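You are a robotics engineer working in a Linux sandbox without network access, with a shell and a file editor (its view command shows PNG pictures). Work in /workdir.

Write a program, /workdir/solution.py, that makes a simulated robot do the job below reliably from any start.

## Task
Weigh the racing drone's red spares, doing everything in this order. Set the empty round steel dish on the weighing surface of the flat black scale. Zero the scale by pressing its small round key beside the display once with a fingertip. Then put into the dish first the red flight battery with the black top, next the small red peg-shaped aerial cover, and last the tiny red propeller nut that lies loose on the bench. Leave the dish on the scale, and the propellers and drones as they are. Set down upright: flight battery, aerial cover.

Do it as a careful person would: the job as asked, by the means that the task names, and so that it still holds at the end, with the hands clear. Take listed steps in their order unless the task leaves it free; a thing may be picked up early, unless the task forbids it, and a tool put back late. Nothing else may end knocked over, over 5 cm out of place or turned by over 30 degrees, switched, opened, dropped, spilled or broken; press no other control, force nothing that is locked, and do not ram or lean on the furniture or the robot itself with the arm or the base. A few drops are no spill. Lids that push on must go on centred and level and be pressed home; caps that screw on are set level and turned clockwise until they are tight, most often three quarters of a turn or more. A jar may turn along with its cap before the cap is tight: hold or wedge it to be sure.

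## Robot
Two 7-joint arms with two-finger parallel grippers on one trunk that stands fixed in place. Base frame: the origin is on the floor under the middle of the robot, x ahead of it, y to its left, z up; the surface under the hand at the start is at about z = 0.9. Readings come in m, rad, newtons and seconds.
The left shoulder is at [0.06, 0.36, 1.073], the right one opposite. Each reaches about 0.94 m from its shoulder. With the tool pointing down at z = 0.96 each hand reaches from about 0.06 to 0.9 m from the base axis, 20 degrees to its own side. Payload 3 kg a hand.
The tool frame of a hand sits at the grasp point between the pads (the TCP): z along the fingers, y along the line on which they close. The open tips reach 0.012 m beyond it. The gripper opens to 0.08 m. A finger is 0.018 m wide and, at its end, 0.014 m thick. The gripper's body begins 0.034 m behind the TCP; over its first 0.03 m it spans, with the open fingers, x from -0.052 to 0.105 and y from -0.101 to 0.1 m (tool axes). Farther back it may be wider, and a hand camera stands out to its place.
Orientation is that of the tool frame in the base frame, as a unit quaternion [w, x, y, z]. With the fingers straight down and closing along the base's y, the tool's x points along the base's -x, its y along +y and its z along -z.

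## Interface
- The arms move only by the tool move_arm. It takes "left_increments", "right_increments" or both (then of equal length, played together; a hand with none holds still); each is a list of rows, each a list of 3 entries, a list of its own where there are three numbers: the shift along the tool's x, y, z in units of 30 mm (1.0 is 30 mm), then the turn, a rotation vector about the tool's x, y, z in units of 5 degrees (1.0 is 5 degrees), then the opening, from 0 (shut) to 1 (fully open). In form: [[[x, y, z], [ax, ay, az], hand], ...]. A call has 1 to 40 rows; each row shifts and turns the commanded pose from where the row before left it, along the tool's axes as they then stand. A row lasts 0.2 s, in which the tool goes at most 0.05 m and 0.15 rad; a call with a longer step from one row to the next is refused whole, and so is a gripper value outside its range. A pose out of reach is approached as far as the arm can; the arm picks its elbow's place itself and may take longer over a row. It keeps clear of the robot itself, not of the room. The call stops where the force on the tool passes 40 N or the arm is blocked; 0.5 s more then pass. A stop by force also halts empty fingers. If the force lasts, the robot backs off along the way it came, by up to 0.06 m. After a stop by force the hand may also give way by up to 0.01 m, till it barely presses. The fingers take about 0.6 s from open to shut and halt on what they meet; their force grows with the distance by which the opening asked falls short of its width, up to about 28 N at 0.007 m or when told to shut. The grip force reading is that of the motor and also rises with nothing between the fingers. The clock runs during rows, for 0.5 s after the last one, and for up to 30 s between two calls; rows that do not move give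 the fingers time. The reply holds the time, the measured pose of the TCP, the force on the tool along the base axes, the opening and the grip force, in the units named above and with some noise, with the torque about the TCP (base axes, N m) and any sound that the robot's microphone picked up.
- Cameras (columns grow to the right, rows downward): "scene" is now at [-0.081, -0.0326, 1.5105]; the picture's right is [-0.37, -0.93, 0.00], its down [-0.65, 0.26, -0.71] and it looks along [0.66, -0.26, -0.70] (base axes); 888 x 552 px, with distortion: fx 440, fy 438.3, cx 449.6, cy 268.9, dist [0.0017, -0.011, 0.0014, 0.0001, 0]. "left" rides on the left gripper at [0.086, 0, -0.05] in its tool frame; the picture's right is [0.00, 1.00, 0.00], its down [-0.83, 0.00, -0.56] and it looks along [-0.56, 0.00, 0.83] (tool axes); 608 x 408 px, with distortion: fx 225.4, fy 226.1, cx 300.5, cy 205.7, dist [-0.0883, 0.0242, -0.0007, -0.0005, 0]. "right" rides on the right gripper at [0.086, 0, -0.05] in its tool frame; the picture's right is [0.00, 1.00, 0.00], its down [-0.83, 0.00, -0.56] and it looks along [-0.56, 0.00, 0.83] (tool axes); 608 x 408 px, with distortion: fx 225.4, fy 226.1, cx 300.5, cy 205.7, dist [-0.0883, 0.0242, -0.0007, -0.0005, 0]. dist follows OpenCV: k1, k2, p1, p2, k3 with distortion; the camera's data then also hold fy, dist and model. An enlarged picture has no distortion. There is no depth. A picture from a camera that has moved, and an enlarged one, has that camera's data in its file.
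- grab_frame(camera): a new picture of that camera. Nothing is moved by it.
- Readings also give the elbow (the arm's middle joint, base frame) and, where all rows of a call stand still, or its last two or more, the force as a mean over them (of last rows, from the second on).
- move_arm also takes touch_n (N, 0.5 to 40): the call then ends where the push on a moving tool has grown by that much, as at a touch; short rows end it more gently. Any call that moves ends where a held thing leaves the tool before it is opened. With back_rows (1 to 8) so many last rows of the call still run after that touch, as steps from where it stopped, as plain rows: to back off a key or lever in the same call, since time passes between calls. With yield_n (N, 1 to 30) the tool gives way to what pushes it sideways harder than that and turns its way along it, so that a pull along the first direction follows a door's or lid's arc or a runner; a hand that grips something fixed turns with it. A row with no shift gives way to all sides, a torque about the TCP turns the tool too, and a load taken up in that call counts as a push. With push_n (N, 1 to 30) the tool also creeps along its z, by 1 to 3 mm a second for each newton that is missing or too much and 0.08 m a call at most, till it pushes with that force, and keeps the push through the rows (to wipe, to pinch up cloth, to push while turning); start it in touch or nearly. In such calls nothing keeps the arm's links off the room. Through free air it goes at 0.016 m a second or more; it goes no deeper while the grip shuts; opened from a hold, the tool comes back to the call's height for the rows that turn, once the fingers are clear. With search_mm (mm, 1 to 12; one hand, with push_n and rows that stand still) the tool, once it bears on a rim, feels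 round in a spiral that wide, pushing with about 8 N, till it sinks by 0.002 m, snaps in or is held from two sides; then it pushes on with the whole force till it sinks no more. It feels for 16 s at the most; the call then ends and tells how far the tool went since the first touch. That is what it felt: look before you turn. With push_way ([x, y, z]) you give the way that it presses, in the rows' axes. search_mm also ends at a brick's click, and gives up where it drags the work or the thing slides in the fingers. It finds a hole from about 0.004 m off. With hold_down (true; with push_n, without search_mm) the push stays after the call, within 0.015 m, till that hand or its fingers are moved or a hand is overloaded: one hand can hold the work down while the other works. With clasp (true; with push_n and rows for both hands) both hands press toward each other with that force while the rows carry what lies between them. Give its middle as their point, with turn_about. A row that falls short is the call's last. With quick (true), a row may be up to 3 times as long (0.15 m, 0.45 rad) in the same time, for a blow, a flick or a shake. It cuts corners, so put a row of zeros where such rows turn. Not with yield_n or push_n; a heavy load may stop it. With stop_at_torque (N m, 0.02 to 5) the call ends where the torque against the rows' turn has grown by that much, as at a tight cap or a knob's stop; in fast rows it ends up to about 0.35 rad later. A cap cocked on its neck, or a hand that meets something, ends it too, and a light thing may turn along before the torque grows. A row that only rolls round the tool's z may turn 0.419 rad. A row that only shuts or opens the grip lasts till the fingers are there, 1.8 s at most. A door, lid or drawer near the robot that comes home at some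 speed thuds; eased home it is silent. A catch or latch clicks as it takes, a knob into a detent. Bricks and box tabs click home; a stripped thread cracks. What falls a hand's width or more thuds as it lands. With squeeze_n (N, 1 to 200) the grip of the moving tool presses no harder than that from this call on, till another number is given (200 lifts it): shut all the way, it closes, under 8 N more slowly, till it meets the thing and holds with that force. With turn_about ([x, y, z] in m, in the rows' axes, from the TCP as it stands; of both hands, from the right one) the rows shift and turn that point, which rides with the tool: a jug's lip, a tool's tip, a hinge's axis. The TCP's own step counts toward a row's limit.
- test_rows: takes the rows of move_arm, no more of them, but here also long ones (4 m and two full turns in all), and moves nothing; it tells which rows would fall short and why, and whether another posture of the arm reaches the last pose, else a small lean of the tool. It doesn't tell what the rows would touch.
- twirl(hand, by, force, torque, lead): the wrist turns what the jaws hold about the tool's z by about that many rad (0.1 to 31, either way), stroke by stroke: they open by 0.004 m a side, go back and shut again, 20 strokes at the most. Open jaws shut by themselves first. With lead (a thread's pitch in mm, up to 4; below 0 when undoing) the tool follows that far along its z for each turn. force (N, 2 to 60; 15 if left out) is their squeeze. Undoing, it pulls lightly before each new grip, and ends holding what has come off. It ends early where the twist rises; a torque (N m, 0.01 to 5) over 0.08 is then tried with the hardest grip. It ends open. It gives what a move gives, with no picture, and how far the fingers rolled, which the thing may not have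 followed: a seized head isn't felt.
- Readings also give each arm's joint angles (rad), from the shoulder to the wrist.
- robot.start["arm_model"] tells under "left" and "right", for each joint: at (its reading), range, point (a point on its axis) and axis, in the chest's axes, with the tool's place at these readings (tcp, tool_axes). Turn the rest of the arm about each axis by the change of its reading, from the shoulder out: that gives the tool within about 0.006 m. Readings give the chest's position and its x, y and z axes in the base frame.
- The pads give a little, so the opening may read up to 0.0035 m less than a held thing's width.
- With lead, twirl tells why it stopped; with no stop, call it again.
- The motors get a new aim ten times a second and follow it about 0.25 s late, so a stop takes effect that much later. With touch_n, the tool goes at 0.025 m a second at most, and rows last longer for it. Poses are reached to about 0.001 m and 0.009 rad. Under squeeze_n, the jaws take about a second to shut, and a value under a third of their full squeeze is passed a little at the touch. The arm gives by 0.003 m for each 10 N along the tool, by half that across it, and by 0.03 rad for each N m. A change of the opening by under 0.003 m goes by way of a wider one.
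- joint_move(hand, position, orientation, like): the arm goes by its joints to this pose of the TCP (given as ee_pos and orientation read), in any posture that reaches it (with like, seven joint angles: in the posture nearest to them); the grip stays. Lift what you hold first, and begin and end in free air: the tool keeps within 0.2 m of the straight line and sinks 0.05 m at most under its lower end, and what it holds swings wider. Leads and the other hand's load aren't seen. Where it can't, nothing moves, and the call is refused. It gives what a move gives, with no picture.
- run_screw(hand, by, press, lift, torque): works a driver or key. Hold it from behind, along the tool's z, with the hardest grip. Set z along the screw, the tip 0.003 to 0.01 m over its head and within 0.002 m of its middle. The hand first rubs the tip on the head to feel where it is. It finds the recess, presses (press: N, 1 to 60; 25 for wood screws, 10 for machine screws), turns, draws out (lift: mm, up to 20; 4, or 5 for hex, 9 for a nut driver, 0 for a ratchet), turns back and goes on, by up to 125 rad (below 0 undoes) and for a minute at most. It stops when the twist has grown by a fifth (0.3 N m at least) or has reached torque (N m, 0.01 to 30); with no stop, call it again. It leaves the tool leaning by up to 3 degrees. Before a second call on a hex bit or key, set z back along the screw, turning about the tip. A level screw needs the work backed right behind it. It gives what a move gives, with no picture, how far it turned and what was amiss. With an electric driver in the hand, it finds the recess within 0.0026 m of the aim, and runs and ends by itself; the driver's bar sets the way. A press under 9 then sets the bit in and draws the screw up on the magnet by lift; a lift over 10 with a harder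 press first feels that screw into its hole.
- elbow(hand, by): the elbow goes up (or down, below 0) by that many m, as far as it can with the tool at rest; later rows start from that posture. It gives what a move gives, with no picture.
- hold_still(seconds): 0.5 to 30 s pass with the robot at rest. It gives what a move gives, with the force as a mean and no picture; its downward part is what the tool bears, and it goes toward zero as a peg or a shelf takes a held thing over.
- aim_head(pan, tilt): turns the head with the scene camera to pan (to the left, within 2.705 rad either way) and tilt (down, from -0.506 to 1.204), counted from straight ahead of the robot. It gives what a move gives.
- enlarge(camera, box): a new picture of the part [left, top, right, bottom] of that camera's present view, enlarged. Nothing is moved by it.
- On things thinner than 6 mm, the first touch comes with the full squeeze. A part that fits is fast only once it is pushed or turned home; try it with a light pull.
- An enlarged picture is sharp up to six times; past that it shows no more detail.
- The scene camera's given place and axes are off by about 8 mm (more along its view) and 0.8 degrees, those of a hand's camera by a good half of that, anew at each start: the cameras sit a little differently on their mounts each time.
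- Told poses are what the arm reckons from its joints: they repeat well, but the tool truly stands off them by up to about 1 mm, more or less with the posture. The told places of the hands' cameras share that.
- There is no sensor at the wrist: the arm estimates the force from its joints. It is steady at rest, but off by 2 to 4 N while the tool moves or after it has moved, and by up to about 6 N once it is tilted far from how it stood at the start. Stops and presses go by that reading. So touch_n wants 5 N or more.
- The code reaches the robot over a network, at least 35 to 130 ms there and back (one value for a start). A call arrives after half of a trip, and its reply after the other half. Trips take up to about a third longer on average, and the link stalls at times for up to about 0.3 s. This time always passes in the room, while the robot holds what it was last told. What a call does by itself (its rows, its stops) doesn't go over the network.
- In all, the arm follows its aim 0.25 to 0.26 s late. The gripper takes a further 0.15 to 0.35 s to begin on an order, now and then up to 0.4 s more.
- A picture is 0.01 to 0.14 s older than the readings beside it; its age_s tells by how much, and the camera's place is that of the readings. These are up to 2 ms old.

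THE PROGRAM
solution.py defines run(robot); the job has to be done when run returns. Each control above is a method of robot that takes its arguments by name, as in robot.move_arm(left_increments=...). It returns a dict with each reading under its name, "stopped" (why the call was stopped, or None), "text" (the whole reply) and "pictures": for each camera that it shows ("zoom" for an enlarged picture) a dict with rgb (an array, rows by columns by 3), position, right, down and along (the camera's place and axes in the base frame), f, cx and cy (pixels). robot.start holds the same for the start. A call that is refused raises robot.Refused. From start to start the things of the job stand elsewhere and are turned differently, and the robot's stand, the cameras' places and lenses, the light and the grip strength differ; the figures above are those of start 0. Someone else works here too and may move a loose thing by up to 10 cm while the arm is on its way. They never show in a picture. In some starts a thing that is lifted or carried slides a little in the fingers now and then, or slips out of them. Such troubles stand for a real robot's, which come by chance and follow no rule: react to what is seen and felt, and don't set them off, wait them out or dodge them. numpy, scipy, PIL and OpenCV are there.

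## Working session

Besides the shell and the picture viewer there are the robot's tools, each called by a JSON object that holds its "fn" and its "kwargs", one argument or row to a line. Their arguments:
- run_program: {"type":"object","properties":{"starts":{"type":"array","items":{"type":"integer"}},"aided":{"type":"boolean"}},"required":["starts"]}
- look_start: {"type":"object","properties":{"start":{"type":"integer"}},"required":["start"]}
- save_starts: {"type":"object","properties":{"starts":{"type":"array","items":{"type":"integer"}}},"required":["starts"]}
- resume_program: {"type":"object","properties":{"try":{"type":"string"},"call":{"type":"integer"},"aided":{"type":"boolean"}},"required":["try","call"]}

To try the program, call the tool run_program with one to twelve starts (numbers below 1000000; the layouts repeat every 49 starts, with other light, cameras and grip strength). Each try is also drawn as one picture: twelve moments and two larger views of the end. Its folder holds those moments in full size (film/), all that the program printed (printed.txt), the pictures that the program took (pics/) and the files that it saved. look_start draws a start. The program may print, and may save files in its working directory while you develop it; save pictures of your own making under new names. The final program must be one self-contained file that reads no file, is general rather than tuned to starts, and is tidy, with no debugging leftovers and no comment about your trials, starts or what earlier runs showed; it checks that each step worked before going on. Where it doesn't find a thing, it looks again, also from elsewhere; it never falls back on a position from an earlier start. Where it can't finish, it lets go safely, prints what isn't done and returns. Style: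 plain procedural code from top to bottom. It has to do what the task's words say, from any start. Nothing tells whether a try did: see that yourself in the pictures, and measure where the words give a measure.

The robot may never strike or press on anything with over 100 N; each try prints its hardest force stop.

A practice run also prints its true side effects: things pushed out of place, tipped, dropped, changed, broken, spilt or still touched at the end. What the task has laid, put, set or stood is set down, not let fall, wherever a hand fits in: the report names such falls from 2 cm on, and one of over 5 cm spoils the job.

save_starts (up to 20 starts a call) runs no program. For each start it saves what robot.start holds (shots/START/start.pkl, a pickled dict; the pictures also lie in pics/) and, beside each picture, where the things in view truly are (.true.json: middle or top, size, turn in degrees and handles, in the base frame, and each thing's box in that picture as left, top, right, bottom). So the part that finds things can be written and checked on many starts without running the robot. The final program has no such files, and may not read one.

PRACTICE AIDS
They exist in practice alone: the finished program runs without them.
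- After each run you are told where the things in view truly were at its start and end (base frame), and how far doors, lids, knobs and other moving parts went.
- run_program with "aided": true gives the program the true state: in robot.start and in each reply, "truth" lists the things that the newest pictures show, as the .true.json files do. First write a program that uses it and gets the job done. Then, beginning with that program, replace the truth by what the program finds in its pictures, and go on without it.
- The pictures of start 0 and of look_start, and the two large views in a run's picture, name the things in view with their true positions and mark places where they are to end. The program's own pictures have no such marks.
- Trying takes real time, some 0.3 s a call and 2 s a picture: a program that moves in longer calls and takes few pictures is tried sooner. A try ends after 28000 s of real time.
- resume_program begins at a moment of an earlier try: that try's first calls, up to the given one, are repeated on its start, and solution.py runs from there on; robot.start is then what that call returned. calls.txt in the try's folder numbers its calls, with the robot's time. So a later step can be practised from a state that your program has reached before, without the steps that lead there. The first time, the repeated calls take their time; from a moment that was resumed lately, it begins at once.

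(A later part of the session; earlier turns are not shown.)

{"fn": "run_program", "kwargs": {
  "starts": [5,4,10,12,3,35,6,0],
  "aided": true
}}

```text
start 5: the program ran to its end; ended at 371 s after 220 calls; force stops 2, the hardest at 44 N; side effects: none; picture: runs/014_start5/film.png
truly, at the start (base frame, m): steel parts dish middle [0.37, -0.22, 0.921], turned -90.0 degrees; kitchen scale pan top [0.332, 0.06, 0.918], turned 90.0 degrees; kitchen scale tare button middle [0.424, 0.109, 0.919], slid to -0.0 (shut 0.0, open 0.002); flight battery middle [0.492, -0.231, 0.939], turned -68.0 degrees; dish top [0.37, -0.22, 0.914], turned -90.0 degrees; aerial cover middle [0.827, 0.024, 0.914], turned -90.0 degrees; propeller nut middle [0.377, -0.076, 0.903], turned -90.0 degrees; propeller nut middle [0.421, 0.201, 1.072], turned -90.0 degrees; research drone rear right motor middle [0.421, 0.201, 1.054], turned to -0.0 degrees (shut 0.0, open 360.0); large clockwise propeller middle [0.517, -0.333, 0.986], turned -22.0 degrees; survey drone front left motor middle [0.499, -0.325, 0.976], turned to 0.0 degrees (shut 0.0, open 360.0); propeller nut middle [0.655, 0.302, 1.07], turned -90.0 degrees; second research drone front right motor middle [0.655, 0.302, 1.052], turned to -0.0 degrees (shut 0.0, open 360.0); propeller nut middle [0.813, -0.208, 0.936], turned -90.0 degrees; sensor frame middle [0.715, -0.593, 0.953], turned -90.0 degrees; propeller nut middle [0.637, -0.159, 0.936], turned -90.0 degrees
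truly, at the end (base frame, m): steel parts dish middle [0.334, 0.057, 0.939], turned 29.0 degrees; kitchen scale pan top [0.332, 0.06, 0.918], turned 90.0 degrees; kitchen scale tare button middle [0.424, 0.109, 0.919], slid to -0.0 (shut 0.0, open 0.002); flight battery middle [0.319, 0.03, 0.971], turned 90.0 degrees; dish top [0.334, 0.057, 0.932], turned 29.0 degrees; aerial cover middle [0.374, 0.055, 0.946], turned 75.0 degrees; propeller nut middle [0.372, -0.061, 0.903], turned -81.0 degrees; propeller nut middle [0.382, 0.512, 1.072], turned -90.0 degrees; research drone front left motor middle [0.382, 0.512, 1.054], turned to 0.0 degrees (shut 0.0, open 360.0); propeller nut middle [0.546, 0.421, 1.072], turned -90.0 degrees; research drone rear left motor middle [0.546, 0.421, 1.054], turned to 0.0 degrees (shut 0.0, open 360.0); usb plug middle [0.299, 0.452, 1.019], turned -122.0 degrees; research drone middle [0.399, 0.356, 1.032], turned -90.0 degrees; usb cable middle [0.317, 0.473, 1.004]; usb plug middle [0.276, 0.436, 1.017], turned -122.0 degrees; propeller nut middle [0.251, 0.282, 1.072], turned -90.0 degrees
truly, parts that move: kitchen scale tare button slides from 0 (shut) to 2 (open) mm: -0 at the start, -0 to 1.4 on the way, -0 at the end; research drone rear right motor turns from 0 (shut) to 360 (open) degrees: -0 at the start, -0 to -0 on the way, -0 at the end; survey drone front left motor turns from 0 (shut) to 360 (open) degrees: 0 at the start, 0 to 0 on the way, 0 at the end; second research drone front right motor turns from 0 (shut) to 360 (open) degrees: -0 at the start, -0 to -0 on the way, -0 at the end; research drone front left motor turns from 0 (shut) to 360 (open) degrees: 0 at the start, 0 to 0 on the way, 0 at the end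; research drone rear left motor turns from 0 (shut) to 360 (open) degrees: 0 at the start, 0 to 0 on the way, 0 at the end; research drone front right motor turns from 0 (shut) to 360 (open) degrees: -0 at the start, -0 to -0 on the way, -0 at the end; far racing drone front left motor turns from 0 (shut) to 360 (open) degrees: -0 at the start, -0 to -0 on the way, -0 at the end
The nut slipped from the fingers.
Stopped because the arm has no way to where it should go. Not done: nut into the dish.

start 4: the program ran to its end; ended at 366 s after 235 calls; force stops 0; side effects: none; picture: runs/014_start4/film.png
truly, at the start (base frame, m): steel parts dish middle [0.37, -0.22, 0.921], turned -90.0 degrees; kitchen scale pan top [0.332, 0.06, 0.918], turned 90.0 degrees; kitchen scale tare button middle [0.424, 0.109, 0.919], slid to -0.0 (shut 0.0, open 0.002); flight battery middle [0.535, -0.259, 0.939], turned 69.0 degrees; dish top [0.37, -0.22, 0.914], turned -90.0 degrees; aerial cover middle [0.827, 0.024, 0.914], turned -90.0 degrees; propeller nut middle [0.377, -0.076, 0.903], turned -90.0 degrees; propeller nut middle [0.421, 0.199, 1.072], turned -90.0 degrees; propeller nut middle [0.499, -0.325, 0.993], turned -90.0 degrees; large clockwise propeller middle [0.517, -0.333, 0.986], turned -22.0 degrees; research drone rear right motor middle [0.421, 0.199, 1.054], turned to -0.0 degrees (shut 0.0, open 360.0); survey drone front left motor middle [0.499, -0.325, 0.976], turned to 0.0 degrees (shut 0.0, open 360.0); propeller nut middle [0.813, -0.208, 0.936], turned -90.0 degrees; sensor frame middle [0.715, -0.593, 0.953], turned -90.0 degrees; propeller nut middle [0.637, -0.159, 0.936], turned -90.0 degrees; far racing drone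 rear right motor middle [0.813, -0.208, 0.919], turned to -0.0 degrees (shut 0.0, open 360.0)
truly, at the end (base frame, m): steel parts dish middle [0.337, 0.06, 0.939], turned -175.0 degrees; kitchen scale pan top [0.332, 0.06, 0.918], turned 90.0 degrees; kitchen scale tare button middle [0.424, 0.109, 0.919], slid to -0.0 (shut 0.0, open 0.002); flight battery middle [0.321, 0.037, 0.971], turned 15.0 degrees; dish top [0.337, 0.06, 0.932], turned -175.0 degrees; aerial cover middle [0.32, 0.089, 0.946], turned -168.0 degrees; propeller nut middle [0.377, -0.076, 0.903], turned -90.0 degrees; propeller nut middle [0.383, 0.51, 1.072], turned -90.0 degrees; research drone front left motor middle [0.383, 0.51, 1.054], turned to 0.0 degrees (shut 0.0, open 360.0); propeller nut middle [0.546, 0.419, 1.072], turned -90.0 degrees; research drone rear left motor middle [0.546, 0.419, 1.054], turned to 0.0 degrees (shut 0.0, open 360.0); usb plug middle [0.3, 0.451, 1.019], turned -122.0 degrees; research drone middle [0.4, 0.355, 1.032], turned -90.0 degrees; usb plug middle [0.277, 0.435, 1.017], turned -122.0 degrees; propeller nut middle [0.251, 0.282, 1.072], turned -90.0 degrees; usb plug middle [0.264, 0.418, 1.016], turned -122.0 degrees
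truly, parts that move: kitchen scale tare button slides from 0 (shut) to 2 (open) mm: -0 at the start, -0 to 1.3 on the way, -0 at the end; research drone rear right motor turns from 0 (shut) to 360 (open) degrees: -0 at the start, -0 to -0 on the way, -0 at the end; survey drone front left motor turns from 0 (shut) to 360 (open) degrees: 0 at the start, 0 to 0 on the way, 0 at the end; far racing drone rear right motor turns from 0 (shut) to 360 (open) degrees: -0 at the start, -0 to -0 on the way, -0 at the end; research drone front left motor turns from 0 (shut) to 360 (open) degrees: 0 at the start, 0 to 0 on the way, 0 at the end; research drone rear left motor turns from 0 (shut) to 360 (open) degrees: 0 at the start, 0 to 0 on the way, 0 at the end; research drone front right motor turns from 0 (shut) to 360 (open) degrees: 0 at the start, 0 to 0 on the way, 0 at the end; second research drone front right motor turns from 0 (shut) to 360 (open) degrees: -0 at the start, -0 to -0 on the way, -0 at the end
The battery slipped from the fingers.
Stopped because the arm has no way to where it should go. Not done: nut into the dish.

start 10: the program ran to its end; ended at 391 s after 247 calls; force stops 1, the hardest at 45 N; side effects: pack tipped; propeller nut was let fall 3 cm into its place; picture: runs/014_start10/film.png
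truly, at the start (base frame, m): steel parts dish middle [0.37, -0.22, 0.921], turned -90.0 degrees; kitchen scale pan top [0.332, 0.06, 0.918], turned 90.0 degrees; kitchen scale tare button middle [0.424, 0.109, 0.919], slid to -0.0 (shut 0.0, open 0.002); flight battery middle [0.527, -0.234, 0.939], turned 42.0 degrees; dish top [0.37, -0.22, 0.914], turned -90.0 degrees; aerial cover middle [0.827, 0.024, 0.914], turned -90.0 degrees; propeller nut middle [0.377, -0.076, 0.903], turned -90.0 degrees; propeller nut middle [0.424, 0.202, 1.072], turned -90.0 degrees; research drone rear right motor middle [0.424, 0.202, 1.054], turned to -0.0 degrees (shut 0.0, open 360.0); kitchen scale middle [0.35, 0.06, 0.909], turned 90.0 degrees; propeller nut middle [0.499, -0.325, 0.993], turned -90.0 degrees; large clockwise propeller middle [0.517, -0.333, 0.986], turned -22.0 degrees; survey drone front left motor middle [0.499, -0.325, 0.976], turned to 0.0 degrees (shut 0.0, open 360.0); propeller nut middle [0.253, 0.284, 1.072], turned -90.0 degrees; research drone front right motor middle [0.253, 0.284, 1.054], turned to 0.0 degrees (shut 0.0, open 360.0); propeller nut middle [0.813, -0.208, 0.936], turned -90.0 degrees
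truly, at the end (base frame, m): steel parts dish middle [0.344, 0.064, 0.939], turned 174.0 degrees; kitchen scale pan top [0.332, 0.06, 0.918], turned 90.0 degrees; kitchen scale tare button middle [0.424, 0.109, 0.919], slid to -0.0 (shut 0.0, open 0.002); flight battery middle [0.352, 0.048, 0.953], turned 12.0 degrees; dish top [0.344, 0.064, 0.932], turned 174.0 degrees; aerial cover middle [0.386, 0.067, 0.946], turned 94.0 degrees; propeller nut middle [0.361, 0.1, 0.936], turned -13.0 degrees; propeller nut middle [0.384, 0.513, 1.072], turned -90.0 degrees; research drone front left motor middle [0.384, 0.513, 1.054], turned to 0.0 degrees (shut 0.0, open 360.0); propeller nut middle [0.548, 0.422, 1.072], turned -90.0 degrees; research drone rear left motor middle [0.548, 0.422, 1.054], turned to 0.0 degrees (shut 0.0, open 360.0); usb plug middle [0.301, 0.453, 1.019], turned -122.0 degrees; research drone middle [0.402, 0.358, 1.032], turned -90.0 degrees; usb cable middle [0.32, 0.475, 1.004]; usb plug middle [0.279, 0.437, 1.017], turned -122.0 degrees; propeller nut middle [0.253, 0.284, 1.072], turned -90.0 degrees
truly, parts that move: kitchen scale tare button slides from 0 (shut) to 2 (open) mm: -0 at the start, -0 to 1.5 on the way, -0 at the end; research drone rear right motor turns from 0 (shut) to 360 (open) degrees: -0 at the start, -0 to -0 on the way, -0 at the end; survey drone front left motor turns from 0 (shut) to 360 (open) degrees: 0 at the start, 0 to 0 on the way, 0 at the end; research drone front right motor turns from 0 (shut) to 360 (open) degrees: 0 at the start, 0 to 0 on the way, 0 at the end; research drone front left motor turns from 0 (shut) to 360 (open) degrees: 0 at the start, 0 to 0 on the way, 0 at the end; research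 drone rear left motor turns from 0 (shut) to 360 (open) degrees: 0 at the start, 0 to 0 on the way, 0 at the end; second research drone front right motor turns from 0 (shut) to 360 (open) degrees: -0 at the start, -0 to -0 on the way, -0 at the end; far racing drone front left motor turns from 0 (shut) to 360 (open) degrees: -0 at the start, -0 to -0 on the way, -0 at the end
Not done: the dish is not seen in its place.
Not done: the battery is not seen in its place.
Not done: the cover is not seen in its place.

start 12: the program ran to its end; ended at 495 s after 275 calls; force stops 0; side effects: none; picture: runs/014_start12/film.png
truly, at the start (base frame, m): steel parts dish middle [0.47, -0.22, 0.921], turned -90.0 degrees; kitchen scale pan top [0.432, 0.06, 0.918], turned 90.0 degrees; kitchen scale tare button middle [0.524, 0.109, 0.919], slid to -0.0 (shut 0.0, open 0.002); flight battery middle [0.598, -0.185, 0.939], turned -156.0 degrees; dish top [0.47, -0.22, 0.914], turned -90.0 degrees; aerial cover middle [0.927, 0.024, 0.914], turned -90.0 degrees; propeller nut middle [0.477, -0.076, 0.903], turned -90.0 degrees; propeller nut middle [0.389, -0.342, 0.993], turned -90.0 degrees; propeller nut middle [0.521, 0.202, 1.072], turned -90.0 degrees; large anticlockwise propeller middle [0.372, -0.353, 0.986], turned -150.0 degrees; propeller nut middle [0.599, -0.325, 0.993], turned -90.0 degrees; large clockwise propeller middle [0.617, -0.333, 0.986], turned -22.0 degrees; survey drone front right motor middle [0.389, -0.342, 0.976], turned to 0.0 degrees (shut 0.0, open 360.0); research drone rear right motor middle [0.521, 0.202, 1.054], turned to -0.0 degrees (shut 0.0, open 360.0); survey drone front left motor middle [0.599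, -0.325, 0.976], turned to 0.0 degrees (shut 0.0, open 360.0); survey drone middle [0.511, -0.478, 1.004], turned -90.0 degrees
truly, at the end (base frame, m): steel parts dish middle [0.434, 0.057, 0.939], turned 40.0 degrees; kitchen scale pan top [0.432, 0.06, 0.918], turned 90.0 degrees; flight battery middle [0.598, -0.185, 0.939], turned -156.0 degrees; dish top [0.434, 0.057, 0.932], turned 40.0 degrees; aerial cover middle [0.691, -0.083, 0.914], turned -151.0 degrees; propeller nut middle [0.477, -0.076, 0.903], turned -90.0 degrees; propeller nut middle [0.481, 0.512, 1.072], turned -91.0 degrees; research drone front left motor middle [0.481, 0.512, 1.054], turned to -0.0 degrees (shut 0.0, open 360.0); usb plug middle [0.398, 0.453, 1.019], turned -123.0 degrees; propeller nut middle [0.349, 0.284, 1.072], turned -76.0 degrees; usb plug middle [0.375, 0.437, 1.017], turned -123.0 degrees; usb plug middle [0.362, 0.421, 1.016], turned -123.0 degrees; research drone front right motor middle [0.349, 0.284, 1.054], turned to 15.1 degrees (shut 0.0, open 360.0); usb cable middle [0.337, 0.397, 1.006]; usb cable middle [0.359, 0.461, 0.997]; research drone middle [0.498, 0.357, 1.032], turned -91.0 degrees
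truly, parts that move: kitchen scale tare button slides from 0 (shut) to 2 (open) mm: -0 at the start, -0 to -0 on the way, -0 at the end; survey drone front right motor turns from 0 (shut) to 360 (open) degrees: 0 at the start, 0 to 0 on the way, 0 at the end; research drone rear right motor turns from 0 (shut) to 360 (open) degrees: -0 at the start, -0 to -0 on the way, -0 at the end; survey drone front left motor turns from 0 (shut) to 360 (open) degrees: 0 at the start, 0 to 0 on the way, 0 at the end; research drone front left motor turns from 0 (shut) to 360 (open) degrees: -0 at the start, -0 to -0 on the way, -0 at the end; research drone front right motor turns from 0 (shut) to 360 (open) degrees: -0 at the start, -0 to 15.1 on the way, 15.1 at the end; research drone rear left motor turns from 0 (shut) to 360 (open) degrees: -0 at the start, -0 to -0 on the way, -0 at the end; second research drone front right motor turns from 0 (shut) to 360 (open) degrees: -0 at the start, -0 to -0 on the way, -0 at the end
Stopped because the scale is nowhere to be seen. Not done: zeroing, battery into the dish, cover into the dish, nut into the dish.

start 3: the program ran to its end; ended at 471 s after 278 calls; force stops 1, the hardest at 40 N; side effects: none; picture: runs/014_start3/film.png
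truly, at the start (base frame, m): steel parts dish middle [0.419, -0.131, 0.921], turned 171.0 degrees; kitchen scale pan top [0.432, 0.11, 0.918], turned 90.0 degrees; kitchen scale tare button middle [0.524, 0.158, 0.919], slid to -0.0 (shut 0.0, open 0.002); flight battery middle [0.653, -0.2, 0.939], turned 148.0 degrees; dish top [0.419, -0.131, 0.914], turned 171.0 degrees; aerial cover middle [0.927, 0.073, 0.914], turned -90.0 degrees; propeller nut middle [0.477, -0.026, 0.903], turned -90.0 degrees; propeller nut middle [0.521, 0.251, 1.072], turned -90.0 degrees; research drone rear right motor middle [0.521, 0.251, 1.054], turned to -0.0 degrees (shut 0.0, open 360.0); propeller nut middle [0.598, -0.275, 0.993], turned -90.0 degrees; large clockwise propeller middle [0.616, -0.283, 0.986], turned -22.0 degrees; survey drone front left motor middle [0.598, -0.275, 0.976], turned to 0.0 degrees (shut 0.0, open 360.0); propeller nut middle [0.389, -0.293, 0.993], turned -90.0 degrees; large anticlockwise propeller middle [0.372, -0.303, 0.986], turned -150.0 degrees; survey drone front right motor middle [0.389, -0.293, 0.976], turned to 0.0 degrees (shut 0.0, open 360.0); propeller nut middle [0.755, 0.352, 1.07], turned -90.0 degrees
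truly, at the end (base frame, m): steel parts dish middle [0.437, 0.113, 0.939], turned 163.0 degrees; kitchen scale pan top [0.432, 0.11, 0.918], turned 90.0 degrees; kitchen scale tare button middle [0.523, 0.159, 0.919], slid to -0.0 (shut 0.0, open 0.002); flight battery middle [0.423, 0.086, 0.971], turned -173.0 degrees; dish top [0.437, 0.113, 0.932], turned 163.0 degrees; aerial cover middle [0.475, 0.109, 0.946], turned 99.0 degrees; propeller nut middle [0.475, 0.0, 0.903], turned -74.0 degrees; propeller nut middle [0.48, 0.562, 1.072], turned -90.0 degrees; propeller nut middle [0.35, 0.333, 1.072], turned -90.0 degrees; research drone front left motor middle [0.48, 0.562, 1.054], turned to -0.0 degrees (shut 0.0, open 360.0); research drone front right motor middle [0.35, 0.333, 1.054], turned to -0.0 degrees (shut 0.0, open 360.0); usb plug middle [0.398, 0.502, 1.019], turned -122.0 degrees; usb plug middle [0.375, 0.486, 1.017], turned -122.0 degrees; usb plug middle [0.362, 0.469, 1.016], turned -122.0 degrees; usb cable middle [0.337, 0.445, 1.006]; research drone middle [0.499, 0.407, 1.032], turned -90.0 degrees
truly, parts that move: kitchen scale tare button slides from 0 (shut) to 2 (open) mm: -0 at the start, -0 to 1.5 on the way, -0 at the end; research drone rear right motor turns from 0 (shut) to 360 (open) degrees: -0 at the start, -0 to -0 on the way, -0 at the end; survey drone front left motor turns from 0 (shut) to 360 (open) degrees: 0 at the start, 0 to 0 on the way, 0 at the end; survey drone front right motor turns from 0 (shut) to 360 (open) degrees: 0 at the start, 0 to 0 on the way, 0 at the end; research drone front left motor turns from 0 (shut) to 360 (open) degrees: -0 at the start, -0 to -0 on the way, -0 at the end; research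 drone front right motor turns from 0 (shut) to 360 (open) degrees: -0 at the start, -0 to -0 on the way, -0 at the end; research drone rear left motor turns from 0 (shut) to 360 (open) degrees: -0 at the start, -0 to -0 on the way, -0 at the end; second research drone front right motor turns from 0 (shut) to 360 (open) degrees: -0 at the start, -0 to -0 on the way, -0 at the end
Stopped because the arm has no way to where it should go. Not done: nut into the dish.

start 35: the program ran to its end; ended at 330 s after 225 calls; force stops 0; side effects: none; picture: runs/014_start35/film.png
truly, at the start (base frame, m): steel parts dish middle [0.47, -0.27, 0.921], turned -90.0 degrees; kitchen scale pan top [0.432, 0.01, 0.918], turned 90.0 degrees; kitchen scale tare button middle [0.524, 0.059, 0.919], slid to -0.0 (shut 0.0, open 0.002); flight battery middle [0.665, -0.256, 0.939], turned 167.0 degrees; dish top [0.47, -0.27, 0.914], turned -90.0 degrees; aerial cover middle [0.927, -0.026, 0.914], turned -90.0 degrees; propeller nut middle [0.477, -0.126, 0.903], turned -90.0 degrees; propeller nut middle [0.521, 0.152, 1.072], turned -90.0 degrees; research drone rear right motor middle [0.521, 0.152, 1.054], turned to -0.0 degrees (shut 0.0, open 360.0); propeller nut middle [0.599, -0.375, 0.993], turned -90.0 degrees; large clockwise propeller middle [0.617, -0.383, 0.986], turned -22.0 degrees; propeller nut middle [0.755, 0.252, 1.07], turned -90.0 degrees; survey drone front left motor middle [0.599, -0.375, 0.976], turned to 0.0 degrees (shut 0.0, open 360.0); second research drone front right motor middle [0.755, 0.252, 1.052], turned to -0.0 degrees (shut 0.0, open 360.0); propeller nut middle [0.389, -0.392, 0.993], turned -90.0 degrees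; large anticlockwise propeller middle [0.372, -0.403, 0.986], turned -150.0 degrees
truly, at the end (base frame, m): steel parts dish middle [0.44, 0.006, 0.939], turned 141.0 degrees; kitchen scale pan top [0.432, 0.01, 0.918], turned 90.0 degrees; flight battery middle [0.42, -0.008, 0.971], turned -6.0 degrees; dish top [0.44, 0.006, 0.932], turned 141.0 degrees; aerial cover middle [0.477, -0.009, 0.946], turned 38.0 degrees; propeller nut middle [0.446, 0.037, 0.935], turned 105.0 degrees; propeller nut middle [0.48, 0.462, 1.072], turned -90.0 degrees; research drone front left motor middle [0.48, 0.462, 1.054], turned to -0.0 degrees (shut 0.0, open 360.0); usb plug middle [0.398, 0.402, 1.019], turned -122.0 degrees; usb plug middle [0.375, 0.386, 1.017], turned -122.0 degrees; usb plug middle [0.362, 0.369, 1.016], turned -122.0 degrees; usb cable middle [0.359, 0.409, 0.997]; propeller nut middle [0.389, -0.392, 0.993], turned -90.0 degrees; propeller nut middle [0.35, 0.233, 1.072], turned -90.0 degrees; large anticlockwise propeller middle [0.372, -0.403, 0.986], turned -150.0 degrees; propeller nut middle [0.645, 0.372, 1.072], turned -90.0 degrees
truly, parts that move: kitchen scale tare button slides from 0 (shut) to 2 (open) mm: -0 at the start, -0 to 1.6 on the way, -0 at the end; research drone rear right motor turns from 0 (shut) to 360 (open) degrees: -0 at the start, -0 to -0 on the way, -0 at the end; survey drone front left motor turns from 0 (shut) to 360 (open) degrees: 0 at the start, 0 to 0 on the way, 0 at the end; second research drone front right motor turns from 0 (shut) to 360 (open) degrees: -0 at the start, -0 to -0 on the way, -0 at the end; research drone front left motor turns from 0 (shut) to 360 (open) degrees: -0 at the start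, -0 to -0 on the way, -0 at the end; survey drone front right motor turns from 0 (shut) to 360 (open) degrees: 0 at the start, 0 to 0 on the way, 0 at the end; research drone front right motor turns from 0 (shut) to 360 (open) degrees: -0 at the start, -0 to -0 on the way, -0 at the end; research drone rear left motor turns from 0 (shut) to 360 (open) degrees: -0 at the start, -0 to -0 on the way, -0 at the end

start 6: the program ran to its end; ended at 324 s after 216 calls; force stops 0; side effects: none; picture: runs/014_start6/film.png
truly, at the start (base frame, m): steel parts dish middle [0.42, -0.27, 0.921], turned -90.0 degrees; kitchen scale pan top [0.382, 0.01, 0.918], turned 90.0 degrees; kitchen scale tare button middle [0.474, 0.058, 0.919], slid to -0.0 (shut 0.0, open 0.002); flight battery middle [0.621, -0.276, 0.939], turned 132.0 degrees; dish top [0.42, -0.27, 0.914], turned -90.0 degrees; aerial cover middle [0.877, -0.027, 0.914], turned -90.0 degrees; propeller nut middle [0.434, -0.16, 0.903], turned 150.0 degrees; propeller nut middle [0.471, 0.151, 1.072], turned -90.0 degrees; research drone rear right motor middle [0.471, 0.151, 1.054], turned to -0.0 degrees (shut 0.0, open 360.0); propeller nut middle [0.705, 0.252, 1.07], turned -90.0 degrees; second research drone front right motor middle [0.705, 0.252, 1.052], turned to -0.0 degrees (shut 0.0, open 360.0); propeller nut middle [0.339, -0.393, 0.993], turned -90.0 degrees; large anticlockwise propeller middle [0.322, -0.403, 0.986], turned -150.0 degrees; medium anticlockwise propeller middle [0.633, 0.013, 0.904], turned -105.0 degrees; survey drone front right motor middle [0.339, -0.393, 0.976], turned to 0.0 degrees (shut 0.0, open 360.0); research drone rear left motor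 middle [0.595, 0.372, 1.054], turned to -0.0 degrees (shut 0.0, open 360.0)
truly, at the end (base frame, m): steel parts dish middle [0.384, 0.008, 0.939], turned 175.0 degrees; kitchen scale pan top [0.382, 0.01, 0.918], turned 90.0 degrees; kitchen scale tare button middle [0.474, 0.058, 0.919], slid to -0.0 (shut 0.0, open 0.002); flight battery middle [0.361, -0.015, 0.971], turned 178.0 degrees; dish top [0.384, 0.008, 0.932], turned 175.0 degrees; aerial cover middle [0.409, 0.03, 0.946], turned 111.0 degrees; propeller nut middle [0.416, -0.005, 0.935], turned -26.0 degrees; propeller nut middle [0.43, 0.462, 1.072], turned -90.0 degrees; research drone front left motor middle [0.43, 0.462, 1.054], turned to -0.0 degrees (shut 0.0, open 360.0); propeller nut middle [0.595, 0.372, 1.072], turned -90.0 degrees; usb plug middle [0.348, 0.402, 1.019], turned -122.0 degrees; usb plug middle [0.325, 0.386, 1.017], turned -122.0 degrees; research drone rear left motor middle [0.595, 0.372, 1.054], turned to -0.0 degrees (shut 0.0, open 360.0); usb plug middle [0.312, 0.369, 1.016], turned -122.0 degrees; propeller nut middle [0.339, -0.393, 0.993], turned -90.0 degrees; usb cable middle [0.309, 0.409, 0.997]
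truly, parts that move: kitchen scale tare button slides from 0 (shut) to 2 (open) mm: -0 at the start, -0 to 1.4 on the way, -0 at the end; research drone rear right motor turns from 0 (shut) to 360 (open) degrees: -0 at the start, -0 to -0 on the way, -0 at the end; second research drone front right motor turns from 0 (shut) to 360 (open) degrees: -0 at the start, -0 to -0 on the way, -0 at the end; survey drone front right motor turns from 0 (shut) to 360 (open) degrees: 0 at the start, 0 to 0 on the way, 0 at the end; research drone rear left motor turns from 0 (shut) to 360 (open) degrees: -0 at the start, -0 to -0 on the way, -0 at the end; research drone front left motor turns from 0 (shut) to 360 (open) degrees: -0 at the start, -0 to -0 on the way, -0 at the end; survey drone front left motor turns from 0 (shut) to 360 (open) degrees: 0 at the start, 0 to 0 on the way, 0 at the end; research drone front right motor turns from 0 (shut) to 360 (open) degrees: -0 at the start, -0 to -0 on the way, -0 at the end

start 0: the program ran to its end; ended at 272 s after 183 calls; force stops 0; side effects: none; picture: runs/014_start0/film.png
truly, at the start (base frame, m): steel parts dish middle [0.37, -0.27, 0.921], turned -90.0 degrees; kitchen scale pan top [0.332, 0.01, 0.918], turned 90.0 degrees; kitchen scale tare button middle [0.424, 0.059, 0.919], slid to -0.0 (shut 0.0, open 0.002); flight battery middle [0.543, -0.266, 0.939], turned -139.0 degrees; dish top [0.37, -0.27, 0.914], turned -90.0 degrees; aerial cover middle [0.827, -0.026, 0.914], turned -90.0 degrees; propeller nut middle [0.377, -0.126, 0.903], turned -90.0 degrees; propeller nut middle [0.421, 0.152, 1.072], turned -90.0 degrees; propeller nut middle [0.499, -0.375, 0.993],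 turned -90.0 degrees; large clockwise propeller middle [0.517, -0.383, 0.986], turned -22.0 degrees; research drone rear right motor middle [0.421, 0.152, 1.054], turned to -0.0 degrees (shut 0.0, open 360.0); survey drone front left motor middle [0.499, -0.375, 0.976], turned to 0.0 degrees (shut 0.0, open 360.0); propeller nut middle [0.813, -0.258, 0.936], turned -90.0 degrees; propeller nut middle [0.637, -0.209, 0.936], turned -90.0 degrees; far racing drone rear right motor middle [0.813, -0.258, 0.919], turned to -0.0 degrees (shut 0.0, open 360.0); far racing drone front right motor middle [0.637, -0.209, 0.919], turned to -0.0 degrees (shut 0.0, open 360.0)
truly, at the end (base frame, m): steel parts dish middle [0.332, 0.008, 0.939], turned 108.0 degrees; kitchen scale pan top [0.332, 0.01, 0.918], turned 90.0 degrees; kitchen scale tare button middle [0.424, 0.059, 0.919], slid to -0.0 (shut 0.0, open 0.002); flight battery middle [0.322, -0.016, 0.971], turned -86.0 degrees; dish top [0.332, 0.008, 0.932], turned 108.0 degrees; aerial cover middle [0.338, 0.044, 0.946], turned -165.0 degrees; propeller nut middle [0.377, -0.126, 0.903], turned -90.0 degrees; propeller nut middle [0.38, 0.462, 1.072], turned -90.0 degrees; research drone front left motor middle [0.38, 0.462, 1.054], turned to -0.0 degrees (shut 0.0, open 360.0); propeller nut middle [0.545, 0.372, 1.072], turned -90.0 degrees; research drone rear left motor middle [0.545, 0.372, 1.054], turned to 0.0 degrees (shut 0.0, open 360.0); usb plug middle [0.298, 0.402, 1.019], turned -122.0 degrees; usb cable middle [0.316, 0.423, 1.004]; usb plug middle [0.275, 0.386, 1.017], turned -122.0 degrees; propeller nut middle [0.499, -0.375, 0.993], turned -90.0 degrees; research drone middle [0.398, 0.307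, 1.032], turned -90.0 degrees
truly, parts that move: kitchen scale tare button slides from 0 (shut) to 2 (open) mm: -0 at the start, -0 to 1.5 on the way, -0 at the end; research drone rear right motor turns from 0 (shut) to 360 (open) degrees: -0 at the start, -0 to -0 on the way, -0 at the end; survey drone front left motor turns from 0 (shut) to 360 (open) degrees: 0 at the start, 0 to 0 on the way, 0 at the end; far racing drone rear right motor turns from 0 (shut) to 360 (open) degrees: -0 at the start, -0 to -0 on the way, -0 at the end; far racing drone front right motor turns from 0 (shut) to 360 (open) degrees: -0 at the start, -0 to -0 on the way, -0 at the end; research drone rear left motor turns from 0 (shut) to 360 (open) degrees: 0 at the start, 0 to 0 on the way, 0 at the end; research drone front left motor turns from 0 (shut) to 360 (open) degrees: -0 at the start, -0 to -0 on the way, -0 at the end; research drone front right motor turns from 0 (shut) to 360 (open) degrees: -0 at the start, -0 to -0 on the way, -0 at the end
Stopped because the arm has no way to where it should go. Not done: nut into the dish.
```

```bash
cd /workdir; for s in 5 0; do echo == $s; sed -n '/plan_transfer -> nut/,$p' runs/014_start$s/log.txt | grep -v END | cut -c1-260 | head -40; done; echo == 10;  sed -n '/plan_transfer -> nut/,$p' runs/014_start10/log.txt | grep -E 'pick|let_go|stopp|FAIL|SHIFT|put' | cut -c1-260
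```

```text
== 5
  282 plan_transfer -> nut 0.93 of 0.98
  282 pick nut r [0.3772, -0.076, 0.9152] y-89 l18 b0 s0 [114 212 214 114 111  62  15   6]
  289    #178 m r [0.378, -0.0761, 0.9847] y-89 l18 b0 s0 sw0 q4 2.70 gap 0.0259 F [-0.6, 0.7, 2.8] 
  289 travel -> ok
  290 snap -> view 47 right
  290 accept -> nut True 0.84 [ 0.378 -0.077  0.903] z[0. 0. 1.] yaw 0 TRUE [0.377, -0.076, 0.903] yaw -90.0 tilt 0 foot 0.9
  293    #181 m r [0.3774, -0.0772, 0.9352] y-89 l18 b0 s0 sw0 q4 2.73 gap 0.0259 F [0.2, 1.2, 1.3] 
  294 snap -> view 48 right
  294 accept -> nut True 0.85 [ 0.378 -0.077  0.903] z[0. 0. 1.] yaw 0 TRUE [0.377, -0.076, 0.903] yaw -90.0 tilt 0 foot 0.9
  296    #184 m r [0.3781, -0.0774, 0.9151] y-89 l18 b0 s0 sw0 q4 2.73 gap 0.0259 F [-0.2, 0.8, 2.5] 
  296 SHIFT propeller nut [0.377, -0.076, 0.903] [0.377, -0.07, 0.904] 0
  297    #185 m r [0.3791, -0.0777, 0.9189] y-89 l18 b0 s0 sw0 q4 2.73 gap 0.0 F [-1.6, -0.6, 7.5] stopped in row 1 (right hand): the force on the tool passed its limit at 44 N (the readings are from after the stop); the commanded pose is now the measured one
  299    #186 m r [0.3788, -0.0778, 0.919] y-89 l18 b0 s0 sw0 q4 2.73 gap 0.0259 F [0.0, -0.1, 1.4] 
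  300    #187 m r [0.3782, -0.0773, 0.9353] y-89 l18 b0 s0 sw0 q4 2.73 gap 0.0259 F [-0.2, 0.3, 0.2] 
  300 pick -> False
  300 search nut
  309    #188 m r [0.358, -0.0771, 1.0168] y168 l13 b-4 s0 sw-10 q4 2.70 gap 0.0259 F [-0.4, 1.2, 1.4] 
  310    #189 m r [0.3576, -0.0784, 1.0194] y-180 l15 b-0 s0 sw-10 q4 2.70 gap 0.0259 F [1.1, 0.9, 1.4] 
  310 travel -> ok
  311 snap -> view 49 right
  316    #192 m r [0.3823, -0.0571, 1.0196] y80 l15 b0 s0 sw-1 q4 2.33 gap 0.0259 F [-0.4, -0.3, 0.7] 
  316 travel -> ok
  317 snap -> view 50 right
  322    #195 m r [0.3984, -0.0773, 1.0195] y-0 l15 b0 s0 sw-2 q4 2.34 gap 0.0259 F [-0.5, 1.1, 1.1] 
  322 travel -> ok
  323 snap -> view 51 right
  323 snap -> view 52 scene
  323 accept -> nut True 0.80 [ 0.377 -0.07   0.903] z[0. 0. 1.] yaw 0 TRUE [0.376, -0.069, 0.903] yaw -88.0 tilt 0 foot 0.9
  323 plan_transfer -> nut 0.92 of 0.96
  323 pick nut r [0.3772, -0.0703, 0.9153] y-89 l19 b0 s0 [114 212 214 113 114  60  14   6]
  330    #199 m r [0.3774, -0.0709, 0.9852] y-90 l19 b-0 s0 sw-2 q4 2.71 gap 0.0259 F [0.1, 2.0, 2.1] 
  330 travel -> ok
  331 snap -> view 53 right
  331 accept -> nut True 0.84 [ 0.377 -0.071  0.903] z[0. 0. 1.] yaw 0 TRUE [0.376, -0.069, 0.903] yaw -88.0 tilt 0 foot 0.9
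  334    #202 m r [0.3777, -0.0706, 0.9357] y-90 l19 b0 s0 sw-2 q4 2.73 gap 0.0259 F [-0.5, 0.8, 3.3] 
  335 snap -> view 54 right
  335 accept -> nut True 0.84 [ 0.377 -0.071  0.903] z[0. 0. 1.] yaw 0 TRUE [0.376, -0.069, 0.903] yaw -88.0 tilt 0 foot 0.9
  337    #205 m r [0.3774, -0.0707, 0.9154] y-90 l19 b-0 s0 sw-1 q4 2.72 gap 0.0259 F [0.0, 0.7, 2.0] 
  337 SHIFT propeller nut [0.376, -0.069, 0.903] [0.37, -0.061, 0.903] 0
  338    #206 m r [0.3781, -0.0704, 0.9183] y-90 l19 b-0 s0 sw-1 q4 2.72 gap 0.0078 F [0.5, -0.9, 7.3] stopped in row 1 (right hand): the force on the tool passed its limit at 40 N (the readings are from after the stop); the commanded pose is now the measured 
== 0
  264 plan_transfer -> nut 0.85 of 0.99
  264 pick nut r [0.378, -0.1242, 0.9149] y-95 l15 b0 s0 [126 218 220 111  56  34  21   6]
  272    #182 m r [0.4205, -0.4475, 1.3326] y50 l0 b-0 s0 sw-22 q4 1.89 gap 0.0262 F [0.9, -0.3, 0.4] 
  272 travel -> ok
  272 real 503 cpu 46
== 10
  323 pick nut r [0.3777, -0.0744, 0.915] y-87 l16 b0 s0 [118 216 218 115 110  63  19   6]
  323 SHIFT steel parts dish [0.337, 0.061, 0.939] [0.344, 0.064, 0.939] 0
  323 SHIFT flight battery [0.323, 0.034, 0.971] [0.352, 0.047, 0.953] 90
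  323 SHIFT aerial cover [0.311, 0.086, 0.946] [0.386, 0.067, 0.946] 0
  343 pick -> True
  343 put in_dish
  343 SHIFT propeller nut [0.377, -0.075, 0.904] [0.356, 0.093, 0.971] 1
  351    #223 m r [0.3568, 0.0932, 0.9834] y18 l16 b-0 s0 sw-1 q4 2.00 gap 0.0085 F [1.8, -1.0, 2.4] stopped in row 3 (right hand): the force on the tool passed its limit at 45 N (the readings are from after the stop); the commanded pose is now the measured on
  352 travel -> FAILED r [0.3559, 0.0922, 0.9727] y18 l16 b-0 s0
  352 let_go [119 223 216 137  60  46  15   6]
  355    #228 m r [0.3566, 0.0932, 0.9833] y18 l16 b-0 s0 sw-1 q4 2.00 gap 0.0085 F [1.6, -0.1, 2.2] stopped in row 3 (right hand): the force on the tool changed by as much as was asked; the commanded pose now lies on the row's line, as far along as the tool g
  356    #229 m r [0.3567, 0.0931, 0.9833] y18 l16 b-0 s0 sw-1 q4 2.00 gap 0.0085 F [1.1, -0.5, 1.4] stopped in row 3 (right hand): the force on the tool changed by as much as was asked; the commanded pose now lies on the row's line, as far along as the tool g
  357    #230 m r [0.357, 0.0927, 0.9832] y18 l16 b-0 s0 sw-1 q4 2.00 gap 0.0085 F [0.4, -0.8, 0.9] stopped in row 3 (right hand): the force on the tool changed by as much as was asked; the commanded pose now lies on the row's line, as far along as the tool go
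  358    #231 m r [0.3569, 0.0929, 0.9832] y18 l16 b-0 s0 sw-1 q4 2.00 gap 0.0085 F [0.8, -0.4, 1.0] stopped in row 3 (right hand): the force on the tool changed by as much as was asked; the commanded pose now lies on the row's line, as far along as the tool g
  358 SHIFT propeller nut [0.357, 0.093, 0.971] [0.361, 0.1, 0.936] 99
  363 put -> True
```

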